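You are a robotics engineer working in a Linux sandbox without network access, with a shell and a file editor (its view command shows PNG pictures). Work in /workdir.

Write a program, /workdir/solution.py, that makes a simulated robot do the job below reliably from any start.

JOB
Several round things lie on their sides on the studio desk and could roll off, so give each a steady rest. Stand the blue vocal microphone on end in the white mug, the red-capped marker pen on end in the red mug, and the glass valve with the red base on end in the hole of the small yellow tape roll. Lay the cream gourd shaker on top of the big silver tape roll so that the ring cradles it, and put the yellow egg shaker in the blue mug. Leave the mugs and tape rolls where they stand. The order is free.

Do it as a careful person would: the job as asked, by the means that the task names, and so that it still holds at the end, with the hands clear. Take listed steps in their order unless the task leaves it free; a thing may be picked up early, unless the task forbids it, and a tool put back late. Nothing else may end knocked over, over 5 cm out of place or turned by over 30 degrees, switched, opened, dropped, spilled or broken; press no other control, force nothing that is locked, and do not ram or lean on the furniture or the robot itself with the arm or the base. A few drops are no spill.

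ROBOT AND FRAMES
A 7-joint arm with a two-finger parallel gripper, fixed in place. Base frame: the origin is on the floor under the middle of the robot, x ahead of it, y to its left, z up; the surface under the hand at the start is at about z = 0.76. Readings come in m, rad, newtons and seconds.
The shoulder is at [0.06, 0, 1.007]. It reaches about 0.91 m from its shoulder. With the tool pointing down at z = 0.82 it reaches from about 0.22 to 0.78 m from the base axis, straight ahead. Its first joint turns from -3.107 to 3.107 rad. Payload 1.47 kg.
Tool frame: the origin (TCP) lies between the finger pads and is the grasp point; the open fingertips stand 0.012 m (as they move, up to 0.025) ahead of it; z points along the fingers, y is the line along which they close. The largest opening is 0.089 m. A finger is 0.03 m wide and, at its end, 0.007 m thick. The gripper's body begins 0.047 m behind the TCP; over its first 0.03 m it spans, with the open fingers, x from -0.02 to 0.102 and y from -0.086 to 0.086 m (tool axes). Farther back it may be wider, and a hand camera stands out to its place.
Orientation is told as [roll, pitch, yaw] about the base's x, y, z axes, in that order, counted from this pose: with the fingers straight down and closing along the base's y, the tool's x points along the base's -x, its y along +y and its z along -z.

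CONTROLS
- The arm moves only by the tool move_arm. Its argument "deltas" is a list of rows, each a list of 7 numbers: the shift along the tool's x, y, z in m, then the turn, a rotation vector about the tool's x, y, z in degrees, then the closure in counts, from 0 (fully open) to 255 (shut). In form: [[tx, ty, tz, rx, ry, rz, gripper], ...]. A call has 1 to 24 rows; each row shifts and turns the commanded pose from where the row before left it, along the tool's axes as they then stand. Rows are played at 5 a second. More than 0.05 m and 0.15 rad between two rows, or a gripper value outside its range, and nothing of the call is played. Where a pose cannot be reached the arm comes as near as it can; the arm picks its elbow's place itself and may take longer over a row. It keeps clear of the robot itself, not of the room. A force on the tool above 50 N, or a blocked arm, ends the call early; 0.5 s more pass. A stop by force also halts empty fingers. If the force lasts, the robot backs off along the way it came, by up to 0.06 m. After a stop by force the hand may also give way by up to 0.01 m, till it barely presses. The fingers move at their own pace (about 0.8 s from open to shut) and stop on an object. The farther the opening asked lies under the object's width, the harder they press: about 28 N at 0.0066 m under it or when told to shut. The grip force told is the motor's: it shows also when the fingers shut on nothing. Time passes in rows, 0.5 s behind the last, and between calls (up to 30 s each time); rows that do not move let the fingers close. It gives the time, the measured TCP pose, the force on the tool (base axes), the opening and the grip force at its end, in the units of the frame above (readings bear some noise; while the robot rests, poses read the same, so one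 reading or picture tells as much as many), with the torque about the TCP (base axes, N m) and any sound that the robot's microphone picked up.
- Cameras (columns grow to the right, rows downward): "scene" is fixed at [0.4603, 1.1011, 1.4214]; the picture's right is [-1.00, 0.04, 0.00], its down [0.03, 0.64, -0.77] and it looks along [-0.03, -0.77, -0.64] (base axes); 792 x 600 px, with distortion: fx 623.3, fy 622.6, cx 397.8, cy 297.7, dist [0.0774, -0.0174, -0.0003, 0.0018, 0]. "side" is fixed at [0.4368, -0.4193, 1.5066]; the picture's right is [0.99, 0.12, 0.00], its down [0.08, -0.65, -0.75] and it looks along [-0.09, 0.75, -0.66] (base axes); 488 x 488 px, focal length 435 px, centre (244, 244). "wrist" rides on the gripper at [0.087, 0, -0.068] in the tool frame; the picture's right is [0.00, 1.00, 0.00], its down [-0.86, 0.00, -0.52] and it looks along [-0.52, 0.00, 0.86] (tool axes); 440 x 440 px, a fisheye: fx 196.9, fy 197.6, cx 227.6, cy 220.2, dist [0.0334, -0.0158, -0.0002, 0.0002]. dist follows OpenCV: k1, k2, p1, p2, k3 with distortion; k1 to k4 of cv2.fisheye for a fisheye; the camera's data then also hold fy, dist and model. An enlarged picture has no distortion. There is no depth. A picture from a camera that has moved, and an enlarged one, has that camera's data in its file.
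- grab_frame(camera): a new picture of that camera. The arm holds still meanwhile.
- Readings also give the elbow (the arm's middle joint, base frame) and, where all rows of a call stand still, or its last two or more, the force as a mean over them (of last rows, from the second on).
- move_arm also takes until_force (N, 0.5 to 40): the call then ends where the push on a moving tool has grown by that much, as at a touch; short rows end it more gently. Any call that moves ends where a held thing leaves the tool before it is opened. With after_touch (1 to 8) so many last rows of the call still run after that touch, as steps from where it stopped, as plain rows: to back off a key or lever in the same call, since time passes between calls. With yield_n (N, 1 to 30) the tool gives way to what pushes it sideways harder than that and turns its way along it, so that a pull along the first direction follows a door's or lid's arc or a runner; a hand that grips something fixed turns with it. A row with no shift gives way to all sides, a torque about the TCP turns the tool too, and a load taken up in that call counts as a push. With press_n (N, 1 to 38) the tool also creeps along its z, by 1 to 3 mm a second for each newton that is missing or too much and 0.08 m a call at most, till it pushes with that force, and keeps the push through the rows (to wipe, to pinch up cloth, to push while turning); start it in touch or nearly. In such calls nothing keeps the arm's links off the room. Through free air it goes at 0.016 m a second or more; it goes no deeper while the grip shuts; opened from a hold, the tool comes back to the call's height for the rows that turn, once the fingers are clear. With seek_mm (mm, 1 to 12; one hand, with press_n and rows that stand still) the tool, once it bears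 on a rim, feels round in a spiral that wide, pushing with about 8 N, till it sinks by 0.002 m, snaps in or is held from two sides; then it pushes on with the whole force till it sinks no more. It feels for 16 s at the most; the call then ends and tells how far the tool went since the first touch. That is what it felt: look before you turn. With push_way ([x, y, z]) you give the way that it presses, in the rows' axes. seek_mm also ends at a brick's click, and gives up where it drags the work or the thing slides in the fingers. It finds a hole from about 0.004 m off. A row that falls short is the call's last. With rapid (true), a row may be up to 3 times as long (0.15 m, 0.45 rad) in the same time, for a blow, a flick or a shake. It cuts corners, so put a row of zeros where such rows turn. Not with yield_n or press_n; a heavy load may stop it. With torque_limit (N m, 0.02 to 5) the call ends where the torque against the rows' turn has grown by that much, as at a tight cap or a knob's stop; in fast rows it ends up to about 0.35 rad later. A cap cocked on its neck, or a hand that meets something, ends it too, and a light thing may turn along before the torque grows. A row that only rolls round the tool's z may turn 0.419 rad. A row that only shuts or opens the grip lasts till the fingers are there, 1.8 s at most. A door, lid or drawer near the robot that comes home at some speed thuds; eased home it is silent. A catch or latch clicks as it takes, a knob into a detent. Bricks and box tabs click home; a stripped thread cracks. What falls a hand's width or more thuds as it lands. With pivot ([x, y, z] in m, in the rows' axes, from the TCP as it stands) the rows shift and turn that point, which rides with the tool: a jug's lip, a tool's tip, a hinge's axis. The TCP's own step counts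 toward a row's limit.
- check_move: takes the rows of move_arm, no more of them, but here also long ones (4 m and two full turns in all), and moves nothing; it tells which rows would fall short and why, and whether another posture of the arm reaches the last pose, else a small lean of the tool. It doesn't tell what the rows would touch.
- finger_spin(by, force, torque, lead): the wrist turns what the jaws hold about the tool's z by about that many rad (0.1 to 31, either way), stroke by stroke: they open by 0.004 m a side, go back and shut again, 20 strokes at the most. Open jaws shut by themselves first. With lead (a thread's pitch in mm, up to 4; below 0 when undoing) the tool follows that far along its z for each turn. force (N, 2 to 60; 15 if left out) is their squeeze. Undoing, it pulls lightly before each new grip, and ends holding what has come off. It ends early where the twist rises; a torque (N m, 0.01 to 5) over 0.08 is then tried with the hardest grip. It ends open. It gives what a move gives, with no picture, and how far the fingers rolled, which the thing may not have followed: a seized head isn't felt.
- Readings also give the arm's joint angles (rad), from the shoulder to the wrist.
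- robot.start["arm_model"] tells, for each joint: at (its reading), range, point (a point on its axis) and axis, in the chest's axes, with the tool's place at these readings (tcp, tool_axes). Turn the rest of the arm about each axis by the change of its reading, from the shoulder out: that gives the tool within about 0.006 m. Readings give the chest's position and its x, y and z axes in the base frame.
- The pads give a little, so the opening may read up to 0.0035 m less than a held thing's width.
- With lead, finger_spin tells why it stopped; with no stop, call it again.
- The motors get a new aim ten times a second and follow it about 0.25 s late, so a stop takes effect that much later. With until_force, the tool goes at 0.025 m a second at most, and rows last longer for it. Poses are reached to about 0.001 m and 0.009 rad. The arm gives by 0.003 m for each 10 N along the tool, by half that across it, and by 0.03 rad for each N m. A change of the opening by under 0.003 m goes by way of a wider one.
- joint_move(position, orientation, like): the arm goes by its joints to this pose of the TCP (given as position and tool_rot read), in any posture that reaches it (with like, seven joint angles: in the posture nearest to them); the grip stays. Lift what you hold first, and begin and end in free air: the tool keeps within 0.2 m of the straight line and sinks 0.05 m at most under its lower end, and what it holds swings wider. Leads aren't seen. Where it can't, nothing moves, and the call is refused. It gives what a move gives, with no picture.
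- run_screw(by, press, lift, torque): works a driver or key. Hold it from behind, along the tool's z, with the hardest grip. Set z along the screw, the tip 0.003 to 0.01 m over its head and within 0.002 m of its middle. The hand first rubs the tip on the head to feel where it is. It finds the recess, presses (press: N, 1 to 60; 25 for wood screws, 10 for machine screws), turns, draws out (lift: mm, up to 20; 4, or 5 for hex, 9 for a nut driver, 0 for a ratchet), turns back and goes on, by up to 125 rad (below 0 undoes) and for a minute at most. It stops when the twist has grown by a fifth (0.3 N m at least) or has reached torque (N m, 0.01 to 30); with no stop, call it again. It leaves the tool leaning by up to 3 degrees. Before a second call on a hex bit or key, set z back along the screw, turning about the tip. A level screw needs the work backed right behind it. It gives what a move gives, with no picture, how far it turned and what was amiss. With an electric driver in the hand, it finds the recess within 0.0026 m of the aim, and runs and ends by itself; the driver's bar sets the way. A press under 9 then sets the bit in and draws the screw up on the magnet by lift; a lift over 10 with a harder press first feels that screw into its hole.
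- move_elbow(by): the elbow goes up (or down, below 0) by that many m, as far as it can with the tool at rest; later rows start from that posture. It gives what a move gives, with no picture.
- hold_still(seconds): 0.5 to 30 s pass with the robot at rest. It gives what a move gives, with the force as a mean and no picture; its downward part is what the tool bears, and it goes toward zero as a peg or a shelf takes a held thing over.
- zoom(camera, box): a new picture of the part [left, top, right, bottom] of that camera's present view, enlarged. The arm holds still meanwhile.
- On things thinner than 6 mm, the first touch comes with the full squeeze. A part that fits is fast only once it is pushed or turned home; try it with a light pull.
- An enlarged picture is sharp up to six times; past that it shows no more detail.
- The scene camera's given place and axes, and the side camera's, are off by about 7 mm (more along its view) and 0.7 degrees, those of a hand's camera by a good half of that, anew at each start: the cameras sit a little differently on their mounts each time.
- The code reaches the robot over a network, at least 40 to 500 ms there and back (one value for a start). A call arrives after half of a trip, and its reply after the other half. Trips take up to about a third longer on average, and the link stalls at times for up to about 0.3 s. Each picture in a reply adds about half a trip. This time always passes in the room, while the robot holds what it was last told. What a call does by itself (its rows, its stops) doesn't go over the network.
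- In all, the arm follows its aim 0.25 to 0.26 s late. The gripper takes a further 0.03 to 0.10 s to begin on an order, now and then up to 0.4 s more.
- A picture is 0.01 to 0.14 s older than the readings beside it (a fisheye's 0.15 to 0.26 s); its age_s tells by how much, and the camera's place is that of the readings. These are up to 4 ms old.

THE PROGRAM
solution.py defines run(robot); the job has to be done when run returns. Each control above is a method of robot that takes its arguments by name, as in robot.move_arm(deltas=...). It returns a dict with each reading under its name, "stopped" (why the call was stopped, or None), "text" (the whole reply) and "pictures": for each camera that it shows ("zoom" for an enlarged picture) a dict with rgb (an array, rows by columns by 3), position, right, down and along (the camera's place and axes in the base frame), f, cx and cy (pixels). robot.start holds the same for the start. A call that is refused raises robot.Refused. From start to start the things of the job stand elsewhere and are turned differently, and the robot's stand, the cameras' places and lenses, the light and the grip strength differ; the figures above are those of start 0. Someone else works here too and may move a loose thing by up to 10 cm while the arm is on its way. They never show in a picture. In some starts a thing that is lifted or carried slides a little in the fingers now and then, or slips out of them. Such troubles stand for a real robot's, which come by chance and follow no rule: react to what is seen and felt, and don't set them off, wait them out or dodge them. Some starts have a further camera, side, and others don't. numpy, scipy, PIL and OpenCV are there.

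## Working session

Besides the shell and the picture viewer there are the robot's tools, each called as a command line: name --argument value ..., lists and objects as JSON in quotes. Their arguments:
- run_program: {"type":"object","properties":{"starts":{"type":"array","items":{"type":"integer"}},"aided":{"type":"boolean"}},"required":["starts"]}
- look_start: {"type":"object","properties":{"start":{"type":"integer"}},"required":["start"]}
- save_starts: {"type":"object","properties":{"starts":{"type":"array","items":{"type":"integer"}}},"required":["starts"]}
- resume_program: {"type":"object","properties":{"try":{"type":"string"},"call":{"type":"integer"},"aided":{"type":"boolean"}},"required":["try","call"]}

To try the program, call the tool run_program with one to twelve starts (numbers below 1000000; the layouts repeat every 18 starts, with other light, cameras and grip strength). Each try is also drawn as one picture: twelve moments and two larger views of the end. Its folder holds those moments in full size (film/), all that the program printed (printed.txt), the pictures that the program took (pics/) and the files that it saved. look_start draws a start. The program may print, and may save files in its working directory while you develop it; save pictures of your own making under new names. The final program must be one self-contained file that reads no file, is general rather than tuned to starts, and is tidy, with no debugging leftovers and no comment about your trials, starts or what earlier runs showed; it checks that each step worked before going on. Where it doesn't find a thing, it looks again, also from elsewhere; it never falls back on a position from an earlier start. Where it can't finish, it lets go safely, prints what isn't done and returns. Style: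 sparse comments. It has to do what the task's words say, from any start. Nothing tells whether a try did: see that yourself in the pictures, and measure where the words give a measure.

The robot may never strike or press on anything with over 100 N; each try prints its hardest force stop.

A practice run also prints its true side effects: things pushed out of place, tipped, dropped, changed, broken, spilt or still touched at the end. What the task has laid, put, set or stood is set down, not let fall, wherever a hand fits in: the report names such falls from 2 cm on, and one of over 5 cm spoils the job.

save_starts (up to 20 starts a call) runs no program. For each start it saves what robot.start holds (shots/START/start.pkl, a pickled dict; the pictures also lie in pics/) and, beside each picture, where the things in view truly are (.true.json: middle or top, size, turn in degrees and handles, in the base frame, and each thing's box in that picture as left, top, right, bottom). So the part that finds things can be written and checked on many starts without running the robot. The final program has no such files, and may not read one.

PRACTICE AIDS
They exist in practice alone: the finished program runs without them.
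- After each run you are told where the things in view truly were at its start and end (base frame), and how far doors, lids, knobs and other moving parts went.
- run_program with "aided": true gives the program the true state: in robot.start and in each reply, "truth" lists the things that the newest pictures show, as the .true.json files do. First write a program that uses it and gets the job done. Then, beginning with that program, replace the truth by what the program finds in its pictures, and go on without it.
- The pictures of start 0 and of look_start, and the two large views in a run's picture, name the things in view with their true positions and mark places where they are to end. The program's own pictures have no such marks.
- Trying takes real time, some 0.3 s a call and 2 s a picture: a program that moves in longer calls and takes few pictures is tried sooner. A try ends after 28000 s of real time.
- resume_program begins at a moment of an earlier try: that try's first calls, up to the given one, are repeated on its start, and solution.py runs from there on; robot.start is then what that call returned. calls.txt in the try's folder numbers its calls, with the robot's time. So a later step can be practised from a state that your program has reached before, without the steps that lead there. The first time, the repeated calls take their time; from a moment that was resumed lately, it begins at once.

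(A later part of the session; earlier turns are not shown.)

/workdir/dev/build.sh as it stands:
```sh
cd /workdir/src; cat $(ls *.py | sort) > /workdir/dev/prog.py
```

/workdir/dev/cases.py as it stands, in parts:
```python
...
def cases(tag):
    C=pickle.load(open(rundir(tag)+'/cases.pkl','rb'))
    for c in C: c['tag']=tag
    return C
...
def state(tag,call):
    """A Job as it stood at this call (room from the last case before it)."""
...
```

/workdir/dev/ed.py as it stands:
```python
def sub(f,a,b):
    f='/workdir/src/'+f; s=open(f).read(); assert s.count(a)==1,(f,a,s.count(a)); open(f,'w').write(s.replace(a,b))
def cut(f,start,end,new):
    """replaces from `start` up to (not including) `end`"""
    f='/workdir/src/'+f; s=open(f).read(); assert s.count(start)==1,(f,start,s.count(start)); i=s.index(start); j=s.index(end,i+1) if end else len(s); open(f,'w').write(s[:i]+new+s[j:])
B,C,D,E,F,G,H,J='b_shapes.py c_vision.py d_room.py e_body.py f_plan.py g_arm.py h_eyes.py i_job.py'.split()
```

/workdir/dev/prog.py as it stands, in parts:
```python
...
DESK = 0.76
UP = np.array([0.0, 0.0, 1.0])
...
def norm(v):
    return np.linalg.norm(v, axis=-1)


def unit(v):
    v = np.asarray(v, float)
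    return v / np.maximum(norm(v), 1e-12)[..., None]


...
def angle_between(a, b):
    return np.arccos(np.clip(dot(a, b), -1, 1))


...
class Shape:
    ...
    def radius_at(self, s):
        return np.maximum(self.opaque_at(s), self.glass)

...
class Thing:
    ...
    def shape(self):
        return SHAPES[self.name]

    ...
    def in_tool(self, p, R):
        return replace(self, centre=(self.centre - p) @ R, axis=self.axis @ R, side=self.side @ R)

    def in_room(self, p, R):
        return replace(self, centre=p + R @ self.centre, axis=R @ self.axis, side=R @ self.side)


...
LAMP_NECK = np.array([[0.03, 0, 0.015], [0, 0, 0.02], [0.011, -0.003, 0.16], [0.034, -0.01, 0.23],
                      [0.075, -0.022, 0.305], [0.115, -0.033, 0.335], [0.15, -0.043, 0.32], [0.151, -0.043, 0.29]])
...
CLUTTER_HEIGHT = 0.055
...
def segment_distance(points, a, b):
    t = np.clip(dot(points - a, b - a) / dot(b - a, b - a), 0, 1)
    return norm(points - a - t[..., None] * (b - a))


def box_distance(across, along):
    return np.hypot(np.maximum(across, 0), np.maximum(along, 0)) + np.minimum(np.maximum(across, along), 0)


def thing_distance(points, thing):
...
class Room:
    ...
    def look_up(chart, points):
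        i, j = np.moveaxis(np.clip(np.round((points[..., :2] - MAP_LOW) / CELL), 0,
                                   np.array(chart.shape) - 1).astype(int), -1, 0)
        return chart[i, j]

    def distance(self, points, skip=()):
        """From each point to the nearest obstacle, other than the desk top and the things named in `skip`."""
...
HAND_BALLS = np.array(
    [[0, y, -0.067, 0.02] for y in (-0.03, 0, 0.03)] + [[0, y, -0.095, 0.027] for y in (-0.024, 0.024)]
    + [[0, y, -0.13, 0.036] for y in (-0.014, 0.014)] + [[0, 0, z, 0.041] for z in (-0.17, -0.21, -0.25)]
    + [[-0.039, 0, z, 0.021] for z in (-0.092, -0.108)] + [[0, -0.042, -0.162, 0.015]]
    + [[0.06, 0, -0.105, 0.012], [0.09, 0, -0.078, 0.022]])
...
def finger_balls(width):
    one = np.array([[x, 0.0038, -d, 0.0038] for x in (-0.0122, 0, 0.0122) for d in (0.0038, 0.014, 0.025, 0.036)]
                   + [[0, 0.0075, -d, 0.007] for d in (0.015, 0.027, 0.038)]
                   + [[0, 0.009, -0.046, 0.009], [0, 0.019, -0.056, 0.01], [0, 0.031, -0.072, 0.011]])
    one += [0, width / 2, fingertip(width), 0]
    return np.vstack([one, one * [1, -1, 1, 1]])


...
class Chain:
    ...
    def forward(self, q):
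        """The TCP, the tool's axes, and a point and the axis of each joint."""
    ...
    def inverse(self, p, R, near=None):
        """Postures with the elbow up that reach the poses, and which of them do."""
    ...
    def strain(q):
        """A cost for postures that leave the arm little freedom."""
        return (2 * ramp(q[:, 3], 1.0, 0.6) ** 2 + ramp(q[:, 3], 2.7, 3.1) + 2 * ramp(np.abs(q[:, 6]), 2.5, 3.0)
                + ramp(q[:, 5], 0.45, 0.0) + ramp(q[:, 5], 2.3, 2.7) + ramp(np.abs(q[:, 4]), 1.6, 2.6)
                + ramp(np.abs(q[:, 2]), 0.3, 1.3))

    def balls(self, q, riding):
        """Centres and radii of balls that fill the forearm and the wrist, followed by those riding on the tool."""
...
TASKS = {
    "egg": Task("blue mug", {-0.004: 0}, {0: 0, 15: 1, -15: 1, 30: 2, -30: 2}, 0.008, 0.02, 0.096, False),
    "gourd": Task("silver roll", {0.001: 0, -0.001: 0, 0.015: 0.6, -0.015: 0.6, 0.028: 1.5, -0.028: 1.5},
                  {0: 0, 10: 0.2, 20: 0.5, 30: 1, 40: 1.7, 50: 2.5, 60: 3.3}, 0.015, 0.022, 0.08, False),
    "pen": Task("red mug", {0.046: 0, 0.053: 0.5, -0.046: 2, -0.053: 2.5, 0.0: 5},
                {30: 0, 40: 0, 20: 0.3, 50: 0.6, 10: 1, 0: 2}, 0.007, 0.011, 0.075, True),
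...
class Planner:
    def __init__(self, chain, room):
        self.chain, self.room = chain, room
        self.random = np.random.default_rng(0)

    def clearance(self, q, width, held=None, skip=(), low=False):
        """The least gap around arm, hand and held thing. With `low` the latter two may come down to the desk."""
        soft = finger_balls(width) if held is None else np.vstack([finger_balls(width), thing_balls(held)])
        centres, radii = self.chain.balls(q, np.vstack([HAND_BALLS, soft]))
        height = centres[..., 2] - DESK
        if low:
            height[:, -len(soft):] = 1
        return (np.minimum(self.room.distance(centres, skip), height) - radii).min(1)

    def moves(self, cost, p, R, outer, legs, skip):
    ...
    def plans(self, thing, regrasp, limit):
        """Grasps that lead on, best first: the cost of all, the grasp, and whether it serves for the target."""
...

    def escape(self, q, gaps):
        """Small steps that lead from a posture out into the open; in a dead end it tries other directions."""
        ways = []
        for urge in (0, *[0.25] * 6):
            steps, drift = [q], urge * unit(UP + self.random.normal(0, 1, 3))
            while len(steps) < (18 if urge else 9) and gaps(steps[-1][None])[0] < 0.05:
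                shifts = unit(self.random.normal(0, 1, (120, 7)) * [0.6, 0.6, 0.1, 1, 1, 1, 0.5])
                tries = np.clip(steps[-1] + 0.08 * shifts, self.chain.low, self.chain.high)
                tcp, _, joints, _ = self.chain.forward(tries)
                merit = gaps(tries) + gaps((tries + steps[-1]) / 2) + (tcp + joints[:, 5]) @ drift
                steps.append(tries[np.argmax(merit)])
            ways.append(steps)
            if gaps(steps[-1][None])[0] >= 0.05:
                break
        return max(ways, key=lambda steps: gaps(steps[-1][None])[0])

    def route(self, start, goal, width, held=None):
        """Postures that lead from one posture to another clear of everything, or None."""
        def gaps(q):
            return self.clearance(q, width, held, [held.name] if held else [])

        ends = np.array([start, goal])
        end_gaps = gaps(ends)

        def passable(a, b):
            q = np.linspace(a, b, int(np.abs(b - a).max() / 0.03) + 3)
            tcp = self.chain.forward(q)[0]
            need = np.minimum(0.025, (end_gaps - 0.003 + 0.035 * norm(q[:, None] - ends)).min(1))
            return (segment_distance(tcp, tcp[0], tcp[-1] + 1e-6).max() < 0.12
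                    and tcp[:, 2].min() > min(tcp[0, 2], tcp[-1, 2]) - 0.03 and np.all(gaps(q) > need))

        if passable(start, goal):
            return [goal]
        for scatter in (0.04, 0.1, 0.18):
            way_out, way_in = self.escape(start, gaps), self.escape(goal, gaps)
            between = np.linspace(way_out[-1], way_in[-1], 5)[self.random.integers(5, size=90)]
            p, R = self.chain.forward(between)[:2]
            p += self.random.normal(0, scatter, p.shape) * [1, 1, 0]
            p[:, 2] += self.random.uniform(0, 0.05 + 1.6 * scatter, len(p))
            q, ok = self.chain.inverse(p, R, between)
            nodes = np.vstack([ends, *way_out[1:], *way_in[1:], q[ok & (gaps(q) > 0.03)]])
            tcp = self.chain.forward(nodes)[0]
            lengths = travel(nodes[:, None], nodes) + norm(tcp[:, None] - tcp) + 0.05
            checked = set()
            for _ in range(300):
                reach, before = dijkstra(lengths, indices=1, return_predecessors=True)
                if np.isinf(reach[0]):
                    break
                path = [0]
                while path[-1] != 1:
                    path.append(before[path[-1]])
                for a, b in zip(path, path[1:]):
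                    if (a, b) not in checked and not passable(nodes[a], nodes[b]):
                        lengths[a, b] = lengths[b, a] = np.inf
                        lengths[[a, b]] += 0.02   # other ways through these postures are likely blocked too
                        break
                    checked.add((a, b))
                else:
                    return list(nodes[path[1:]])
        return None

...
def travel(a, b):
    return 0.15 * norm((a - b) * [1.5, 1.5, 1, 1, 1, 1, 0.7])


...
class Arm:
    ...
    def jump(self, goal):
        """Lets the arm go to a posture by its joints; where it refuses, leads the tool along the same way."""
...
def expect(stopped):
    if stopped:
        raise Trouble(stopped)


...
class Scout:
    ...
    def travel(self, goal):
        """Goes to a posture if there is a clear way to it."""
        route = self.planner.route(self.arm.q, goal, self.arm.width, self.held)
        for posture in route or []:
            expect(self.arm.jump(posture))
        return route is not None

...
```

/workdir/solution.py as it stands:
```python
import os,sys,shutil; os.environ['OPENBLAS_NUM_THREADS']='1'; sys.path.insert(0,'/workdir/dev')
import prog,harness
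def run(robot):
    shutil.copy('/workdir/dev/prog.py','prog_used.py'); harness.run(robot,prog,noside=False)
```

```bash
cd /workdir; export OPENBLAS_NUM_THREADS=1; cat > dev/t_stuck2.py <<'E'
import sys,time; sys.path.insert(0,'/workdir/dev')
from cases import *
job,L=state('018_start41',144); pl=job.planner; q=job.arm.q; w=job.arm.width; ch=job.arm.chain
gaps=lambda q:pl.clearance(q,w)
goal=pl.plans(job.room.things['valve'],True,np.inf)[0][1].q
ends=np.array([q,goal]); end_gaps=gaps(ends)
def why(a,b):
    q = np.linspace(a, b, int(np.abs(b - a).max() / 0.03) + 3)
    tcp = ch.forward(q)[0]
    need = np.minimum(0.025, (end_gaps - 0.003 + 0.035 * norm(q[:, None] - ends)).min(1))
    return 'S'*int(segment_distance(tcp, tcp[0], tcp[-1] + 1e-6).max() > 0.12)+'Z'*int(tcp[:, 2].min() < min(tcp[0, 2], tcp[-1, 2]) - 0.03)+'G'*int(not np.all(gaps(q) > need)) or '.'
for k in range(5):
    s=pl.escape(q,gaps); e=pl.escape(goal,gaps); print(' '.join(why(a,b) for a,b in zip(s,s[1:])),'|',' '.join(why(b,a) for a,b in zip(e,e[1:])))
    between = np.linspace(s[-1], e[-1], 5)[pl.random.integers(5, size=90)]
    p, R = ch.forward(between)[:2]
    p += pl.random.normal(0, 0.1, p.shape) * [1, 1, 0]
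    p[:, 2] += pl.random.uniform(0, 0.21, len(p))
    qq, ok = ch.inverse(p, R, between); qq=qq[ok & (gaps(qq) > 0.03)]
    from collections import Counter
    print(len(qq),Counter(why(s[-1],x) for x in qq),Counter(why(x,e[-1]) for x in qq))
E
python dev/t_stuck2.py
```

```text
. . . . . . . . . . . . . . . . | .
58 Counter({'G': 30, 'SZG': 10, 'ZG': 9, 'SG': 6, '.': 3}) Counter({'.': 43, 'S': 5, 'ZG': 4, 'Z': 3, 'SZ': 2, 'G': 1})
. G G G G G G . | .
61 Counter({'.': 40, 'Z': 12, 'SZ': 6, 'S': 2, 'ZG': 1}) Counter({'.': 53, 'Z': 5, 'S': 1, 'SZG': 1, 'ZG': 1})
. . . . . . . . . . . . . | .
59 Counter({'G': 37, 'SZG': 15, 'ZG': 4, 'SG': 3}) Counter({'.': 45, 'Z': 6, 'ZG': 5, 'SZG': 2, 'S': 1})
. G G . . . . . . . . . . . . . . | .
68 Counter({'.': 39, 'S': 14, 'SZ': 7, 'Z': 7, 'G': 1}) Counter({'.': 54, 'S': 6, 'Z': 5, 'SZ': 3})
. . . . . . G G G . | .
68 Counter({'.': 47, 'SZ': 11, 'Z': 9, 'G': 1}) Counter({'.': 60, 'Z': 5, 'SZG': 1, 'S': 1, 'SZ': 1})
```

```bash
cd /workdir; export OPENBLAS_NUM_THREADS=1; python - <<'E'
import sys; sys.path.insert(0,'dev')
from ed import *
sub(F,"def passable(a, b):","def passable(a, b, margin):")
sub(F,"need = np.minimum(0.025, (end","need = np.minimum(margin, (end")
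sub(F,"if passable(start, goal):","if passable(start, goal, 0.025):")
sub(F,"for scatter in (0.04, 0.1, 0.18):","for scatter, margin in ((0.04, 0.025), (0.1, 0.025), (0.1, 0.016), (0.18, 0.01)):")
sub(F,"not passable(nodes[a], nodes[b]):","not passable(nodes[a], nodes[b], margin):")
sub(F,"for _ in range(300):","for _ in range(200):")
E
sh dev/build.sh; python dev/t_stuck.py; echo; sed -i 's/for urge in (0, \*\[0.25\] \* 6):/for urge in (0,):/' dev/prog.py; python dev/t_stuck.py; sh dev/build.sh
```

```text
3 12.1 | 3 13.0 | None 21.9 | 3 13.5 | 3 13.8 | 3 22.7 | 3 13.8 | 3 11.9 | 3 24.8 | 3 18.8 | 3 23.4 | 3 21.5 | 
None 11.0 | 3 7.5 | 3 7.6 | 3 5.8 | 3 6.3 | 2 7.8 | 3 3.6 | 3 5.2 | 3 2.1 | 3 6.6 | 3 8.9 | 3 5.5 | 
```

```bash
cd /workdir; export OPENBLAS_NUM_THREADS=1; python - <<'E'
import sys; sys.path.insert(0,'dev')
from ed import *
cut(F,"    def escape(self","    def route(self",'''    def escape(self, q, gaps):
        """Small steps that lead from a posture out into the open."""
        steps = [q]
        while len(steps) < 9 and gaps(steps[-1][None])[0] < 0.045:
            shifts = unit(self.random.normal(0, 1, (150, 7)) * [0.6, 0.6, 0.1, 1, 1, 1, 0.5])
            tries = np.clip(steps[-1] + 0.08 * shifts, self.chain.low, self.chain.high)
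            steps.append(tries[np.argmax(gaps(tries) + gaps((tries + steps[-1]) / 2))])
        return steps

''')
sub(F,"""        self.random = np.random.default_rng(0)
""","""        self.random = np.random.default_rng(0)
        self.bumps = []   # where the arm's balls were when something unseen stopped it

    def avoid(self, postures):
        self.bumps += list(self.chain.balls(np.array(postures), HAND_BALLS)[0])
""")
sub(F,"""        return (np.minimum(self.room.distance(centres, skip), height) - radii).min(1)
""","""        gaps = [norm(centres[:, :len(bump)] - bump).max(1) - 0.06 for bump in self.bumps]
        return np.min(gaps + [(np.minimum(self.room.distance(centres, skip), height) - radii).min(1)], 0)
""")
sub(J,"""            expect(self.arm.jump(posture))
""","""            before, stopped = self.arm.q, self.arm.jump(posture)
            if stopped and "left the tool" not in stopped:
                self.planner.avoid([self.arm.q, posture])
                self.arm.jump(before)
            expect(stopped)
""")
E
sh dev/build.sh; cat > dev/t_plan2.py <<'E'
import sys,time; sys.path.insert(0,'/workdir/dev')
from cases import *
tag=sys.argv[1]; C=cases(tag); first=min(c['call'] for c in C if c['call']>17)
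job,L=state(tag,17); pl=job.planner; ch=job.arm.chain; room=job.room; out=[]
q0=job.arm.q
for n in TASKS:
    if n not in room.things or TASKS[n].target not in room.things: out.append(n+' unseen'); continue
    th=room.things[n]; pr=pl.plans(th,True,np.inf)
    if not pr: out.append(f'{n} NONE'); continue
    c,g,final=pr[0]; held=th.in_tool(g.p,g.R); w=2*th.shape.radius_at(-held.centre@held.axis)
    e=min((pl.placings if final else pl.layings)(held,w),key=lambda e:e.cost+travel(g.q,e.q))
    qa=ch.inverse(g.away[None],g.R[None],g.q[None])[0][0]
    r0=pl.route(q0,g.q,g.width); r=pl.route(qa,e.q,w,held)
    out.append(f"{n[:3]}{'' if final else ' LAY'} {c:.1f} {r0 and len(r0)},{r and len(r)}")
    if final: room.things[n]=held.in_room(e.p,e.R)
    q0=ch.inverse(e.away[None],e.R[None],e.q[None])[0][0]
print(tag,' | '.join(out),flush=True)
E
nproc; for t in 018_start36 018_start19 016_start2 018_start21 017_start4 018_start41 018_start6 016_start7 017_start8 017_start9 017_start10 018_start29 018_start12 016_start13 018_start50 017_start15 018_start16 017_start17; do echo $t; done | xargs -P 4 -n1 python dev/t_plan2.py
```

```text
2
018_start21 egg 1.4 1,1 | gou 6.6 2,2 | pen 3.2 2,3 | mic 0.6 2,2 | val 0.7 1,2
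016_start2 egg 3.1 1,2 | gou 1.7 3,2 | pen 1.2 2,2 | mic 0.7 2,2 | val 0.7 1,2
018_start36 egg 3.5 2,2 | gou 2.0 1,2 | pen 3.2 2,2 | mic 1.0 2,2 | val 1.3 1,2
018_start19 egg 1.9 1,2 | gou 8.2 2,3 | pen 1.2 3,2 | mic 0.5 1,3 | val 0.7 1,2
017_start4 egg 0.1 1,2 | gou 1.0 1,1 | pen 3.5 2,2 | mic 0.5 3,2 | val 0.5 1,2
018_start6 egg 3.1 2,2 | gou 4.8 2,2 | pen 1.9 2,2 | mic 0.5 2,2 | val 0.7 1,2
018_start41 egg 1.8 1,1 | gou 3.8 2,2 | pen 1.3 2,2 | mic 2.4 1,2 | val 0.5 1,2
016_start7 egg 2.3 1,2 | gou 10.0 2,2 | pen 3.7 2,2 | mic 0.7 2,2 | val LAY 7.8 1,1
017_start8 egg 2.4 1,1 | gou 1.9 1,2 | pen 1.2 2,2 | mic 1.0 1,2 | val 1.9 1,2
017_start9 egg 1.8 1,2 | gou 1.0 1,2 | pen 1.3 3,2 | mic 1.8 1,2 | val 0.7 1,2
017_start10 egg 3.3 1,2 | gou 1.8 3,1 | pen 1.7 2,2 | mic 6.0 2,2 | val 0.5 2,2
018_start29 egg 2.0 1,2 | gou 12.8 3,3 | pen 1.4 2,2 | mic 0.7 2,2 | val 0.7 1,2
018_start12 egg 2.1 1,1 | gou 5.3 2,2 | pen 1.3 2,2 | mic 0.5 1,2 | val 1.3 1,2
018_start50 egg 2.2 1,2 | gou 0.6 1,1 | pen 3.7 2,2 | mic 0.7 2,2 | val 1.3 1,2
016_start13 egg 2.3 1,2 | gou 13.1 3,3 | pen 2.0 2,3 | mic 5.0 2,2 | val 1.3 2,2
017_start15 egg 1.9 1,2 | gou 4.8 3,1 | pen 3.2 2,2 | mic 1.6 1,2 | val 0.5 1,2
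018_start16 egg 2.5 1,1 | gou 7.8 2,2 | pen 1.7 2,3 | mic 4.4 2,3 | val 0.4 3,2
017_start17 egg 1.8 1,1 | gou 2.6 2,3 | pen 1.8 2,2 | mic 0.7 2,2 | val 0.9 1,2
```

```bash
cd /workdir; export OPENBLAS_NUM_THREADS=1; git status 2>/dev/null | head -1; grep -n "bumps\|margin" src/f_plan.py | head -20; cat > dev/t_gourd.py <<'E'
import sys,time; sys.path.insert(0,'/workdir/dev')
from cases import *
tag=sys.argv[1]; n=sys.argv[2] if len(sys.argv)>2 else 'gourd'
job,L=state(tag,17); pl=job.planner; ch=job.arm.chain; room=job.room
def who(q,w,skip):
    c,r=ch.balls(q[None],np.vstack([HAND_BALLS,finger_balls(w)])); c=c[0]; local=(c-room.lamp[0])@room.lamp[1]
    o={k:(thing_distance(c,t)-r) for k,t in room.things.items() if k not in skip}
    o['neck']=np.min([segment_distance(local, a, b) - 0.018 - 0.025 * b[2] for a, b in zip(LAMP_NECK, LAMP_NECK[1:])],0)-r
    o['spk']=box_distance(box_distance(local @ [0.98, -0.2, 0] + 0.04, local @ [0.2, 0.98, 0] - 0.125), 0.29 - local[..., 2])-r
    o['clut']=box_distance(room.look_up(room.clutter, c), c[..., 2] - DESK - CLUTTER_HEIGHT)-r
    k=min(o,key=lambda k:o[k].min()); return f"{k}#{o[k].argmin()} {o[k].min()*1000:.0f}"
th=room.things[n]; out=[]
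for c,g,final in pl.plans(th,True,np.inf)[:2]:
    h=th.in_tool(g.p,g.R); w=2*th.shape.radius_at(-h.centre@h.axis); q=ch.inverse(g.p[None],g.R[None],g.q[None])[0][0]
    e=min((pl.placings if final else pl.layings)(h,w),key=lambda e:e.cost+travel(g.q,e.q))
    out.append(f"  {c:.1f} {final} g{g.cost:.1f} e{e.cost:.1f} tilt{np.degrees(angle_between(g.R[:,2],-UP)):.0f} p{np.degrees(np.arcsin(-h.axis[2])):.0f} s{-h.centre@h.axis*1000:.0f} strain{ch.strain(q[None])[0]:.1f} at:{who(q,g.width,[n])} outer:{who(g.q,g.width,[n])} end:{who(e.q,w,[n])} {q.round(1).tolist()}")
print(tag,((th.centre-room.lamp[0])@room.lamp[1]).round(3),(th.axis@room.lamp[1]).round(2),'\n'+'\n'.join(out))
E
for t in 018_start29 016_start13 016_start7 018_start19 018_start16 018_start21; do echo $t; done | xargs -P 2 -n1 python dev/t_gourd.py; grep -h "choose gourd" runs/016_start13/dbg.txt runs/016_start7/dbg.txt runs/018_start19/dbg.txt runs/018_start16/dbg.txt
```

```text
54:        self.bumps = []   # where the arm's balls were when something unseen stopped it
57:        self.bumps += list(self.chain.balls(np.array(postures), HAND_BALLS)[0])
66:        gaps = [norm(centres[:, :len(bump)] - bump).max(1) - 0.06 for bump in self.bumps]
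223:        def passable(a, b, margin):
226:            need = np.minimum(margin, (end_gaps - 0.003 + 0.035 * norm(q[:, None] - ends)).min(1))
232:        for scatter, margin in ((0.04, 0.025), (0.1, 0.025), (0.1, 0.016), (0.18, 0.01)):
251:                    if (a, b) not in checked and not passable(nodes[a], nodes[b], margin):
016_start13 [-0.016 -0.185  0.035] [-0.19 -0.98 -0.  ] 
  13.1 True g6.4 e2.3 tilt57 p-50 s-29 strain1.0 at:neck#18 13 outer:neck#17 5 end:silver roll#26 46 [-0.3, 0.9, 0.3, 1.7, -0.2, -0.5, -0.9]
  13.8 True g7.1 e2.3 tilt57 p-50 s-29 strain1.0 at:neck#18 13 outer:neck#17 5 end:silver roll#26 46 [-0.3, 0.9, 0.3, 1.7, -0.2, -0.5, -0.9]
018_start29 [-0.016 -0.178  0.035] [-0.63 -0.78  0.  ] 
  12.8 True g4.3 e4.0 tilt50 p-50 s-27 strain1.0 at:neck#17 35 outer:neck#43 5 end:silver roll#44 36 [0.3, 0.8, -0.2, 2.0, 0.1, -0.5, -0.0]
  12.8 True g4.4 e4.0 tilt50 p-50 s-27 strain1.0 at:neck#17 35 outer:neck#43 11 end:silver roll#44 36 [0.3, 0.8, -0.2, 2.0, 0.1, -0.5, -0.0]
016_start7 [ 0.056 -0.249  0.035] [ 1.   -0.03 -0.  ] 
  10.0 True g3.4 e2.3 tilt57 p50 s29 strain0.0 at:clut#44 10 outer:clut#44 66 end:silver roll#44 46 [0.3, 1.1, -0.2, 1.1, -1.3, 0.5, 2.5]
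  10.4 True g3.8 e4.8 tilt54 p50 s29 strain0.0 at:clut#44 4 outer:clut#44 58 end:silver roll#44 37 [0.3, 1.2, -0.1, 1.0, -1.2, 0.6, 2.2]
018_start19 [ 0.008 -0.226  0.035] [ 0.93 -0.36 -0.  ] 
  8.2 True g1.2 e4.1 tilt43 p40 s16 strain0.0 at:neck#3 14 outer:clut#45 50 end:neck#25 34 [0.3, 1.1, -0.1, 1.0, -0.8, 0.9, 2.1]
  8.7 True g2.1 e4.1 tilt43 p40 s16 strain0.0 at:neck#3 14 outer:white mug#25 8 end:silver roll#52 36 [0.3, 1.1, -0.1, 1.0, -0.8, 0.9, -1.1]
018_start21 [ 0.024 -0.178  0.035] [ 1.   -0.06 -0.  ] 
  6.6 True g0.7 e2.4 tilt41 p40 s28 strain0.0 at:neck#3 15 outer:white mug#21 24 end:silver roll#44 38 [0.3, 0.9, -0.0, 1.3, -0.9, 0.9, 1.6]
  7.3 True g1.4 e2.4 tilt41 p40 s28 strain0.0 at:neck#3 15 outer:white mug#21 24 end:silver roll#44 38 [0.3, 0.9, -0.0, 1.3, -0.9, 0.9, 1.6]
018_start16 [ 0.012 -0.199  0.035] [ 0.86 -0.5   0.  ] 
  7.8 True g1.1 e4.1 tilt43 p40 s16 strain0.0 at:neck#3 17 outer:white mug#25 31 end:silver roll#52 36 [0.3, 1.1, -0.0, 1.0, -0.8, 1.0, -1.0]
  8.1 True g1.1 e4.1 tilt43 p40 s16 strain0.0 at:neck#3 17 outer:white mug#22 57 end:silver roll#26 36 [0.3, 1.1, -0.0, 1.0, -0.8, 1.0, 2.2]
 56  117.3s cpu  60 choose gourd final cost6.4 tilt57 pitch-50 s-29 w89 [-0.4, 0.7, 0.3, 2.0, -0.2, -0.6, -0.9]
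 47  121.9s cpu  62 choose gourd final cost3.4 tilt57 pitch50 s29 w89 [0.5, 0.9, -0.2, 1.4, -1.4, 0.5, 2.6]
 52  124.9s cpu  58 choose gourd final cost1.2 tilt43 pitch40 s16 w89 [0.3, 0.9, -0.0, 1.2, -0.9, 0.9, 2.1]
 74  157.8s cpu  73 choose gourd final cost1.1 tilt43 pitch40 s16 w89 [0.4, 1.0, -0.0, 1.1, -0.8, 1.1, -1.0]
```

```bash
cd /workdir; sh dev/build.sh; cp dev/prog.py solution.py; python -c "import ast;ast.parse(open('solution.py').read())"; wc -l solution.py
```

```text
1727 solution.py
```

run_program --starts '[47,49,43,37]'

```text
start 47: the program ran to its end; ended at 400 s after 201 calls; force stops 0; side effects: none; picture: runs/019_start47/film.png
truly, at the start (base frame, m): gourd shaker middle [0.774, 0.052, 0.795], turned -176.0 degrees; duct tape middle [0.474, 0.03, 0.784], turned 16.0 degrees; egg shaker middle [0.157, 0.46, 0.781], turned -148.0 degrees; mug middle [0.492, 0.665, 0.807], turned 45.0 degrees; marker pen middle [0.371, 0.648, 0.769], turned -135.0 degrees; mug middle [0.339, 0.253, 0.807], turned -12.0 degrees; vocal microphone middle [0.496, 0.518, 0.784], turned -62.0 degrees; mug middle [0.703, 0.38, 0.807], turned 167.0 degrees; amplifier valve middle [0.247, 0.367, 0.775], turned 139.0 degrees; insulating tape middle [0.525, 0.367, 0.769], turned 43.0 degrees; right gooseneck lamp switch middle [0.632, -0.045, 0.789], turned to 38.0 degrees (shut 0.0, open 38.0)
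truly, at the end (base frame, m): gourd shaker middle [0.474, 0.023, 0.841], turned 93.0 degrees; duct tape middle [0.474, 0.03, 0.784], turned 16.0 degrees; egg shaker middle [0.481, 0.647, 0.788], turned 145.0 degrees; mug middle [0.488, 0.661, 0.807], turned 41.0 degrees; marker pen middle [0.319, 0.257, 0.834], turned -56.0 degrees; mug middle [0.339, 0.253, 0.807], turned -12.0 degrees; vocal microphone middle [0.719, 0.377, 0.872], turned 66.0 degrees; mug middle [0.703, 0.38, 0.807], turned 167.0 degrees; amplifier valve middle [0.526, 0.366, 0.807], turned 42.0 degrees; insulating tape middle [0.525, 0.367, 0.769], turned 43.0 degrees
truly, parts that move: right gooseneck lamp switch turns from 0 (shut) to 38 (open) degrees: 38 at the start, 38 to 38 on the way, 38 at the end; transport remote save button slides from 0 (shut) to 4 (open) mm: -0 at the start, -0 to -0 on the way, -0 at the end; desk writing board slides from 0 (shut) to 320 (open) mm: 0 at the start, 0 to 0 on the way, 0 at the end; transport remote record button slides from 0 (shut) to 4 (open) mm: -0 at the start, -0 to -0 on the way, -0 at the end; transport remote tempo knob turns from 0 (shut) to 270 (open) degrees: 180 at the start, 180 to 180 on the way, 180 at the end; transport remote play button slides from 0 (shut) to 4 (open) mm: -0 at the start, -0 to -0 on the way, -0 at the end; keyboard c six key turns from 0 (shut) to 2 (open) degrees: -0 at the start, -0 to -0 on the way, -0 at the end; keyboard b five key turns from 0 (shut) to 2 (open) degrees: -0 at the start, -0 to -0 on the way, -0 at the end
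All five things are at rest.

start 49: the program ran to its end; ended at 361 s after 213 calls; force stops 0; side effects: none; picture: runs/019_start49/film.png
truly, at the start (base frame, m): gourd shaker middle [0.822, 0.022, 0.795], turned -150.0 degrees; duct tape middle [0.418, 0.105, 0.784], turned 156.0 degrees; egg shaker middle [0.349, 0.575, 0.781], turned 112.0 degrees; mug middle [0.478, 0.636, 0.807], turned -121.0 degrees; marker pen middle [0.391, 0.486, 0.769], turned -135.0 degrees; mug middle [0.231, 0.286, 0.807], turned -165.0 degrees; vocal microphone middle [0.547, 0.553, 0.784], turned 139.0 degrees; mug middle [0.717, 0.338, 0.807], turned -104.0 degrees; amplifier valve middle [0.417, 0.413, 0.775], turned 138.0 degrees; insulating tape middle [0.494, 0.288, 0.769], turned 119.0 degrees
truly, at the end (base frame, m): gourd shaker middle [0.417, 0.107, 0.843], turned -72.0 degrees; duct tape middle [0.418, 0.105, 0.784], turned 156.0 degrees; egg shaker middle [0.491, 0.654, 0.788], turned 136.0 degrees; mug middle [0.478, 0.636, 0.807], turned -121.0 degrees; marker pen middle [0.248, 0.293, 0.834], turned 161.0 degrees; mug middle [0.231, 0.286, 0.807], turned -165.0 degrees; vocal microphone middle [0.716, 0.357, 0.872], turned 58.0 degrees; mug middle [0.717, 0.338, 0.807], turned -104.0 degrees; amplifier valve middle [0.495, 0.287, 0.807], turned 17.0 degrees; insulating tape middle [0.495, 0.287, 0.769], turned 119.0 degrees
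truly, parts that move: keyboard c six key turns from 0 (shut) to 2 (open) degrees: -0 at the start, -0 to -0 on the way, -0 at the end; keyboard b five key turns from 0 (shut) to 2 (open) degrees: -0 at the start, -0 to -0 on the way, -0 at the end; transport remote save button slides from 0 (shut) to 4 (open) mm: -0 at the start, -0 to -0 on the way, -0 at the end; transport remote record button slides from 0 (shut) to 4 (open) mm: -0 at the start, -0 to -0 on the way, -0 at the end; transport remote tempo knob turns from 0 (shut) to 270 (open) degrees: 180 at the start, 180 to 180 on the way, 180 at the end; transport remote play button slides from 0 (shut) to 4 (open) mm: -0 at the start, -0 to -0 on the way, -0 at the end; transport remote stop button slides from 0 (shut) to 4 (open) mm: -0 at the start, -0 to -0 on the way, -0 at the end; keyboard a five key turns from 0 (shut) to 2 (open) degrees: -0 at the start, -0 to -0 on the way, -0 at the end
Trouble: the fingers missed the egg
All five things are at rest.

start 43: the program ran to its end; ended at 473 s after 278 calls; force stops 0; side effects: none; picture: runs/019_start43/film.png
truly, at the start (base frame, m): gourd shaker middle [0.88, 0.125, 0.795], turned -47.0 degrees; duct tape middle [0.451, 0.18, 0.784], turned 142.0 degrees; egg shaker middle [0.321, 0.443, 0.781], turned -153.0 degrees; mug middle [0.554, 0.61, 0.807], turned -53.0 degrees; marker pen middle [0.438, 0.451, 0.769], turned 51.0 degrees; mug middle [0.317, 0.246, 0.807], turned -135.0 degrees; vocal microphone middle [0.605, 0.478, 0.784], turned -45.0 degrees; mug middle [0.766, 0.359, 0.807], turned -45.0 degrees; amplifier valve middle [0.42, 0.326, 0.775], turned -70.0 degrees; insulating tape middle [0.56, 0.291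, 0.769], turned -149.0 degrees
truly, at the end (base frame, m): gourd shaker middle [0.451, 0.18, 0.843], turned -133.0 degrees; duct tape middle [0.451, 0.18, 0.784], turned 142.0 degrees; egg shaker middle [0.551, 0.622, 0.788], turned 146.0 degrees; mug middle [0.553, 0.61, 0.807], turned -52.0 degrees; marker pen middle [0.329, 0.258, 0.834], turned -52.0 degrees; mug middle [0.317, 0.246, 0.807], turned -135.0 degrees; vocal microphone middle [0.751, 0.373, 0.872], turned 71.0 degrees; mug middle [0.766, 0.359, 0.807], turned -45.0 degrees; amplifier valve middle [0.56, 0.291, 0.807], turned 57.0 degrees; insulating tape middle [0.56, 0.292, 0.769], turned -149.0 degrees
truly, parts that move: transport remote save button slides from 0 (shut) to 4 (open) mm: -0 at the start, -0 to -0 on the way, -0 at the end; transport remote record button slides from 0 (shut) to 4 (open) mm: -0 at the start, -0 to -0 on the way, -0 at the end; transport remote tempo knob turns from 0 (shut) to 270 (open) degrees: 180 at the start, 180 to 180 on the way, 180 at the end; transport remote play button slides from 0 (shut) to 4 (open) mm: -0 at the start, -0 to -0 on the way, -0 at the end; transport remote stop button slides from 0 (shut) to 4 (open) mm: -0 at the start, -0 to -0 on the way, -0 at the end; keyboard c six key turns from 0 (shut) to 2 (open) degrees: -0 at the start, -0 to -0 on the way, -0 at the end; keyboard b five key turns from 0 (shut) to 2 (open) degrees: -0 at the start, -0 to -0 on the way, -0 at the end; keyboard a five key turns from 0 (shut) to 2 (open) degrees: -0 at the start, -0 to -0 on the way, -0 at the end
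Trouble: the held thing left the tool; the commanded pose is now the measured one
All five things are at rest.

start 37: the program ran to its end; ended at 412 s after 220 calls; force stops 0; side effects: none; picture: runs/019_start37/film.png
truly, at the start (base frame, m): gourd shaker middle [0.829, 0.068, 0.795], turned 115.0 degrees; duct tape middle [0.515, 0.04, 0.784], turned 134.0 degrees; egg shaker middle [0.307, 0.34, 0.781], turned -97.0 degrees; mug middle [0.549, 0.608, 0.807], turned 45.0 degrees; marker pen middle [0.322, 0.463, 0.769], turned -21.0 degrees; mug middle [0.364, 0.19, 0.807], turned 21.0 degrees; vocal microphone middle [0.573, 0.421, 0.784], turned -128.0 degrees; mug middle [0.765, 0.305, 0.807], turned 20.0 degrees; amplifier valve middle [0.423, 0.321, 0.775], turned 126.0 degrees; insulating tape middle [0.593, 0.256, 0.769], turned -135.0 degrees
truly, at the end (base frame, m): gourd shaker middle [0.517, 0.04, 0.843], turned 95.0 degrees; duct tape middle [0.515, 0.04, 0.784], turned 134.0 degrees; egg shaker middle [0.531, 0.588, 0.788], turned 160.0 degrees; mug middle [0.546, 0.604, 0.807], turned 44.0 degrees; marker pen middle [0.347, 0.183, 0.834], turned -105.0 degrees; mug middle [0.364, 0.19, 0.807], turned 21.0 degrees; vocal microphone middle [0.746, 0.303, 0.872], turned 54.0 degrees; mug middle [0.765, 0.305, 0.807], turned 20.0 degrees; amplifier valve middle [0.592, 0.257, 0.807], turned -7.0 degrees; insulating tape middle [0.593, 0.257, 0.769], turned -135.0 degrees
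truly, parts that move: right gooseneck lamp switch turns from 0 (shut) to 38 (open) degrees: 38 at the start, 38 to 38 on the way, 38 at the end; transport remote save button slides from 0 (shut) to 4 (open) mm: -0 at the start, -0 to -0 on the way, -0 at the end; keyboard c six key turns from 0 (shut) to 2 (open) degrees: -0 at the start, -0 to -0 on the way, -0 at the end; transport remote record button slides from 0 (shut) to 4 (open) mm: -0 at the start, -0 to -0 on the way, -0 at the end; keyboard b five key turns from 0 (shut) to 2 (open) degrees: -0 at the start, -0 to -0 on the way, -0 at the end; transport remote play button slides from 0 (shut) to 4 (open) mm: -0 at the start, -0 to -0 on the way, -0 at the end; transport remote tempo knob turns from 0 (shut) to 270 (open) degrees: 180 at the start, 180 to 180 on the way, 180 at the end; transport remote stop button slides from 0 (shut) to 4 (open) mm: -0 at the start, -0 to -0 on the way, -0 at the end
Trouble: the held thing left the tool; the commanded pose is now the measured one
All five things are at rest.
```

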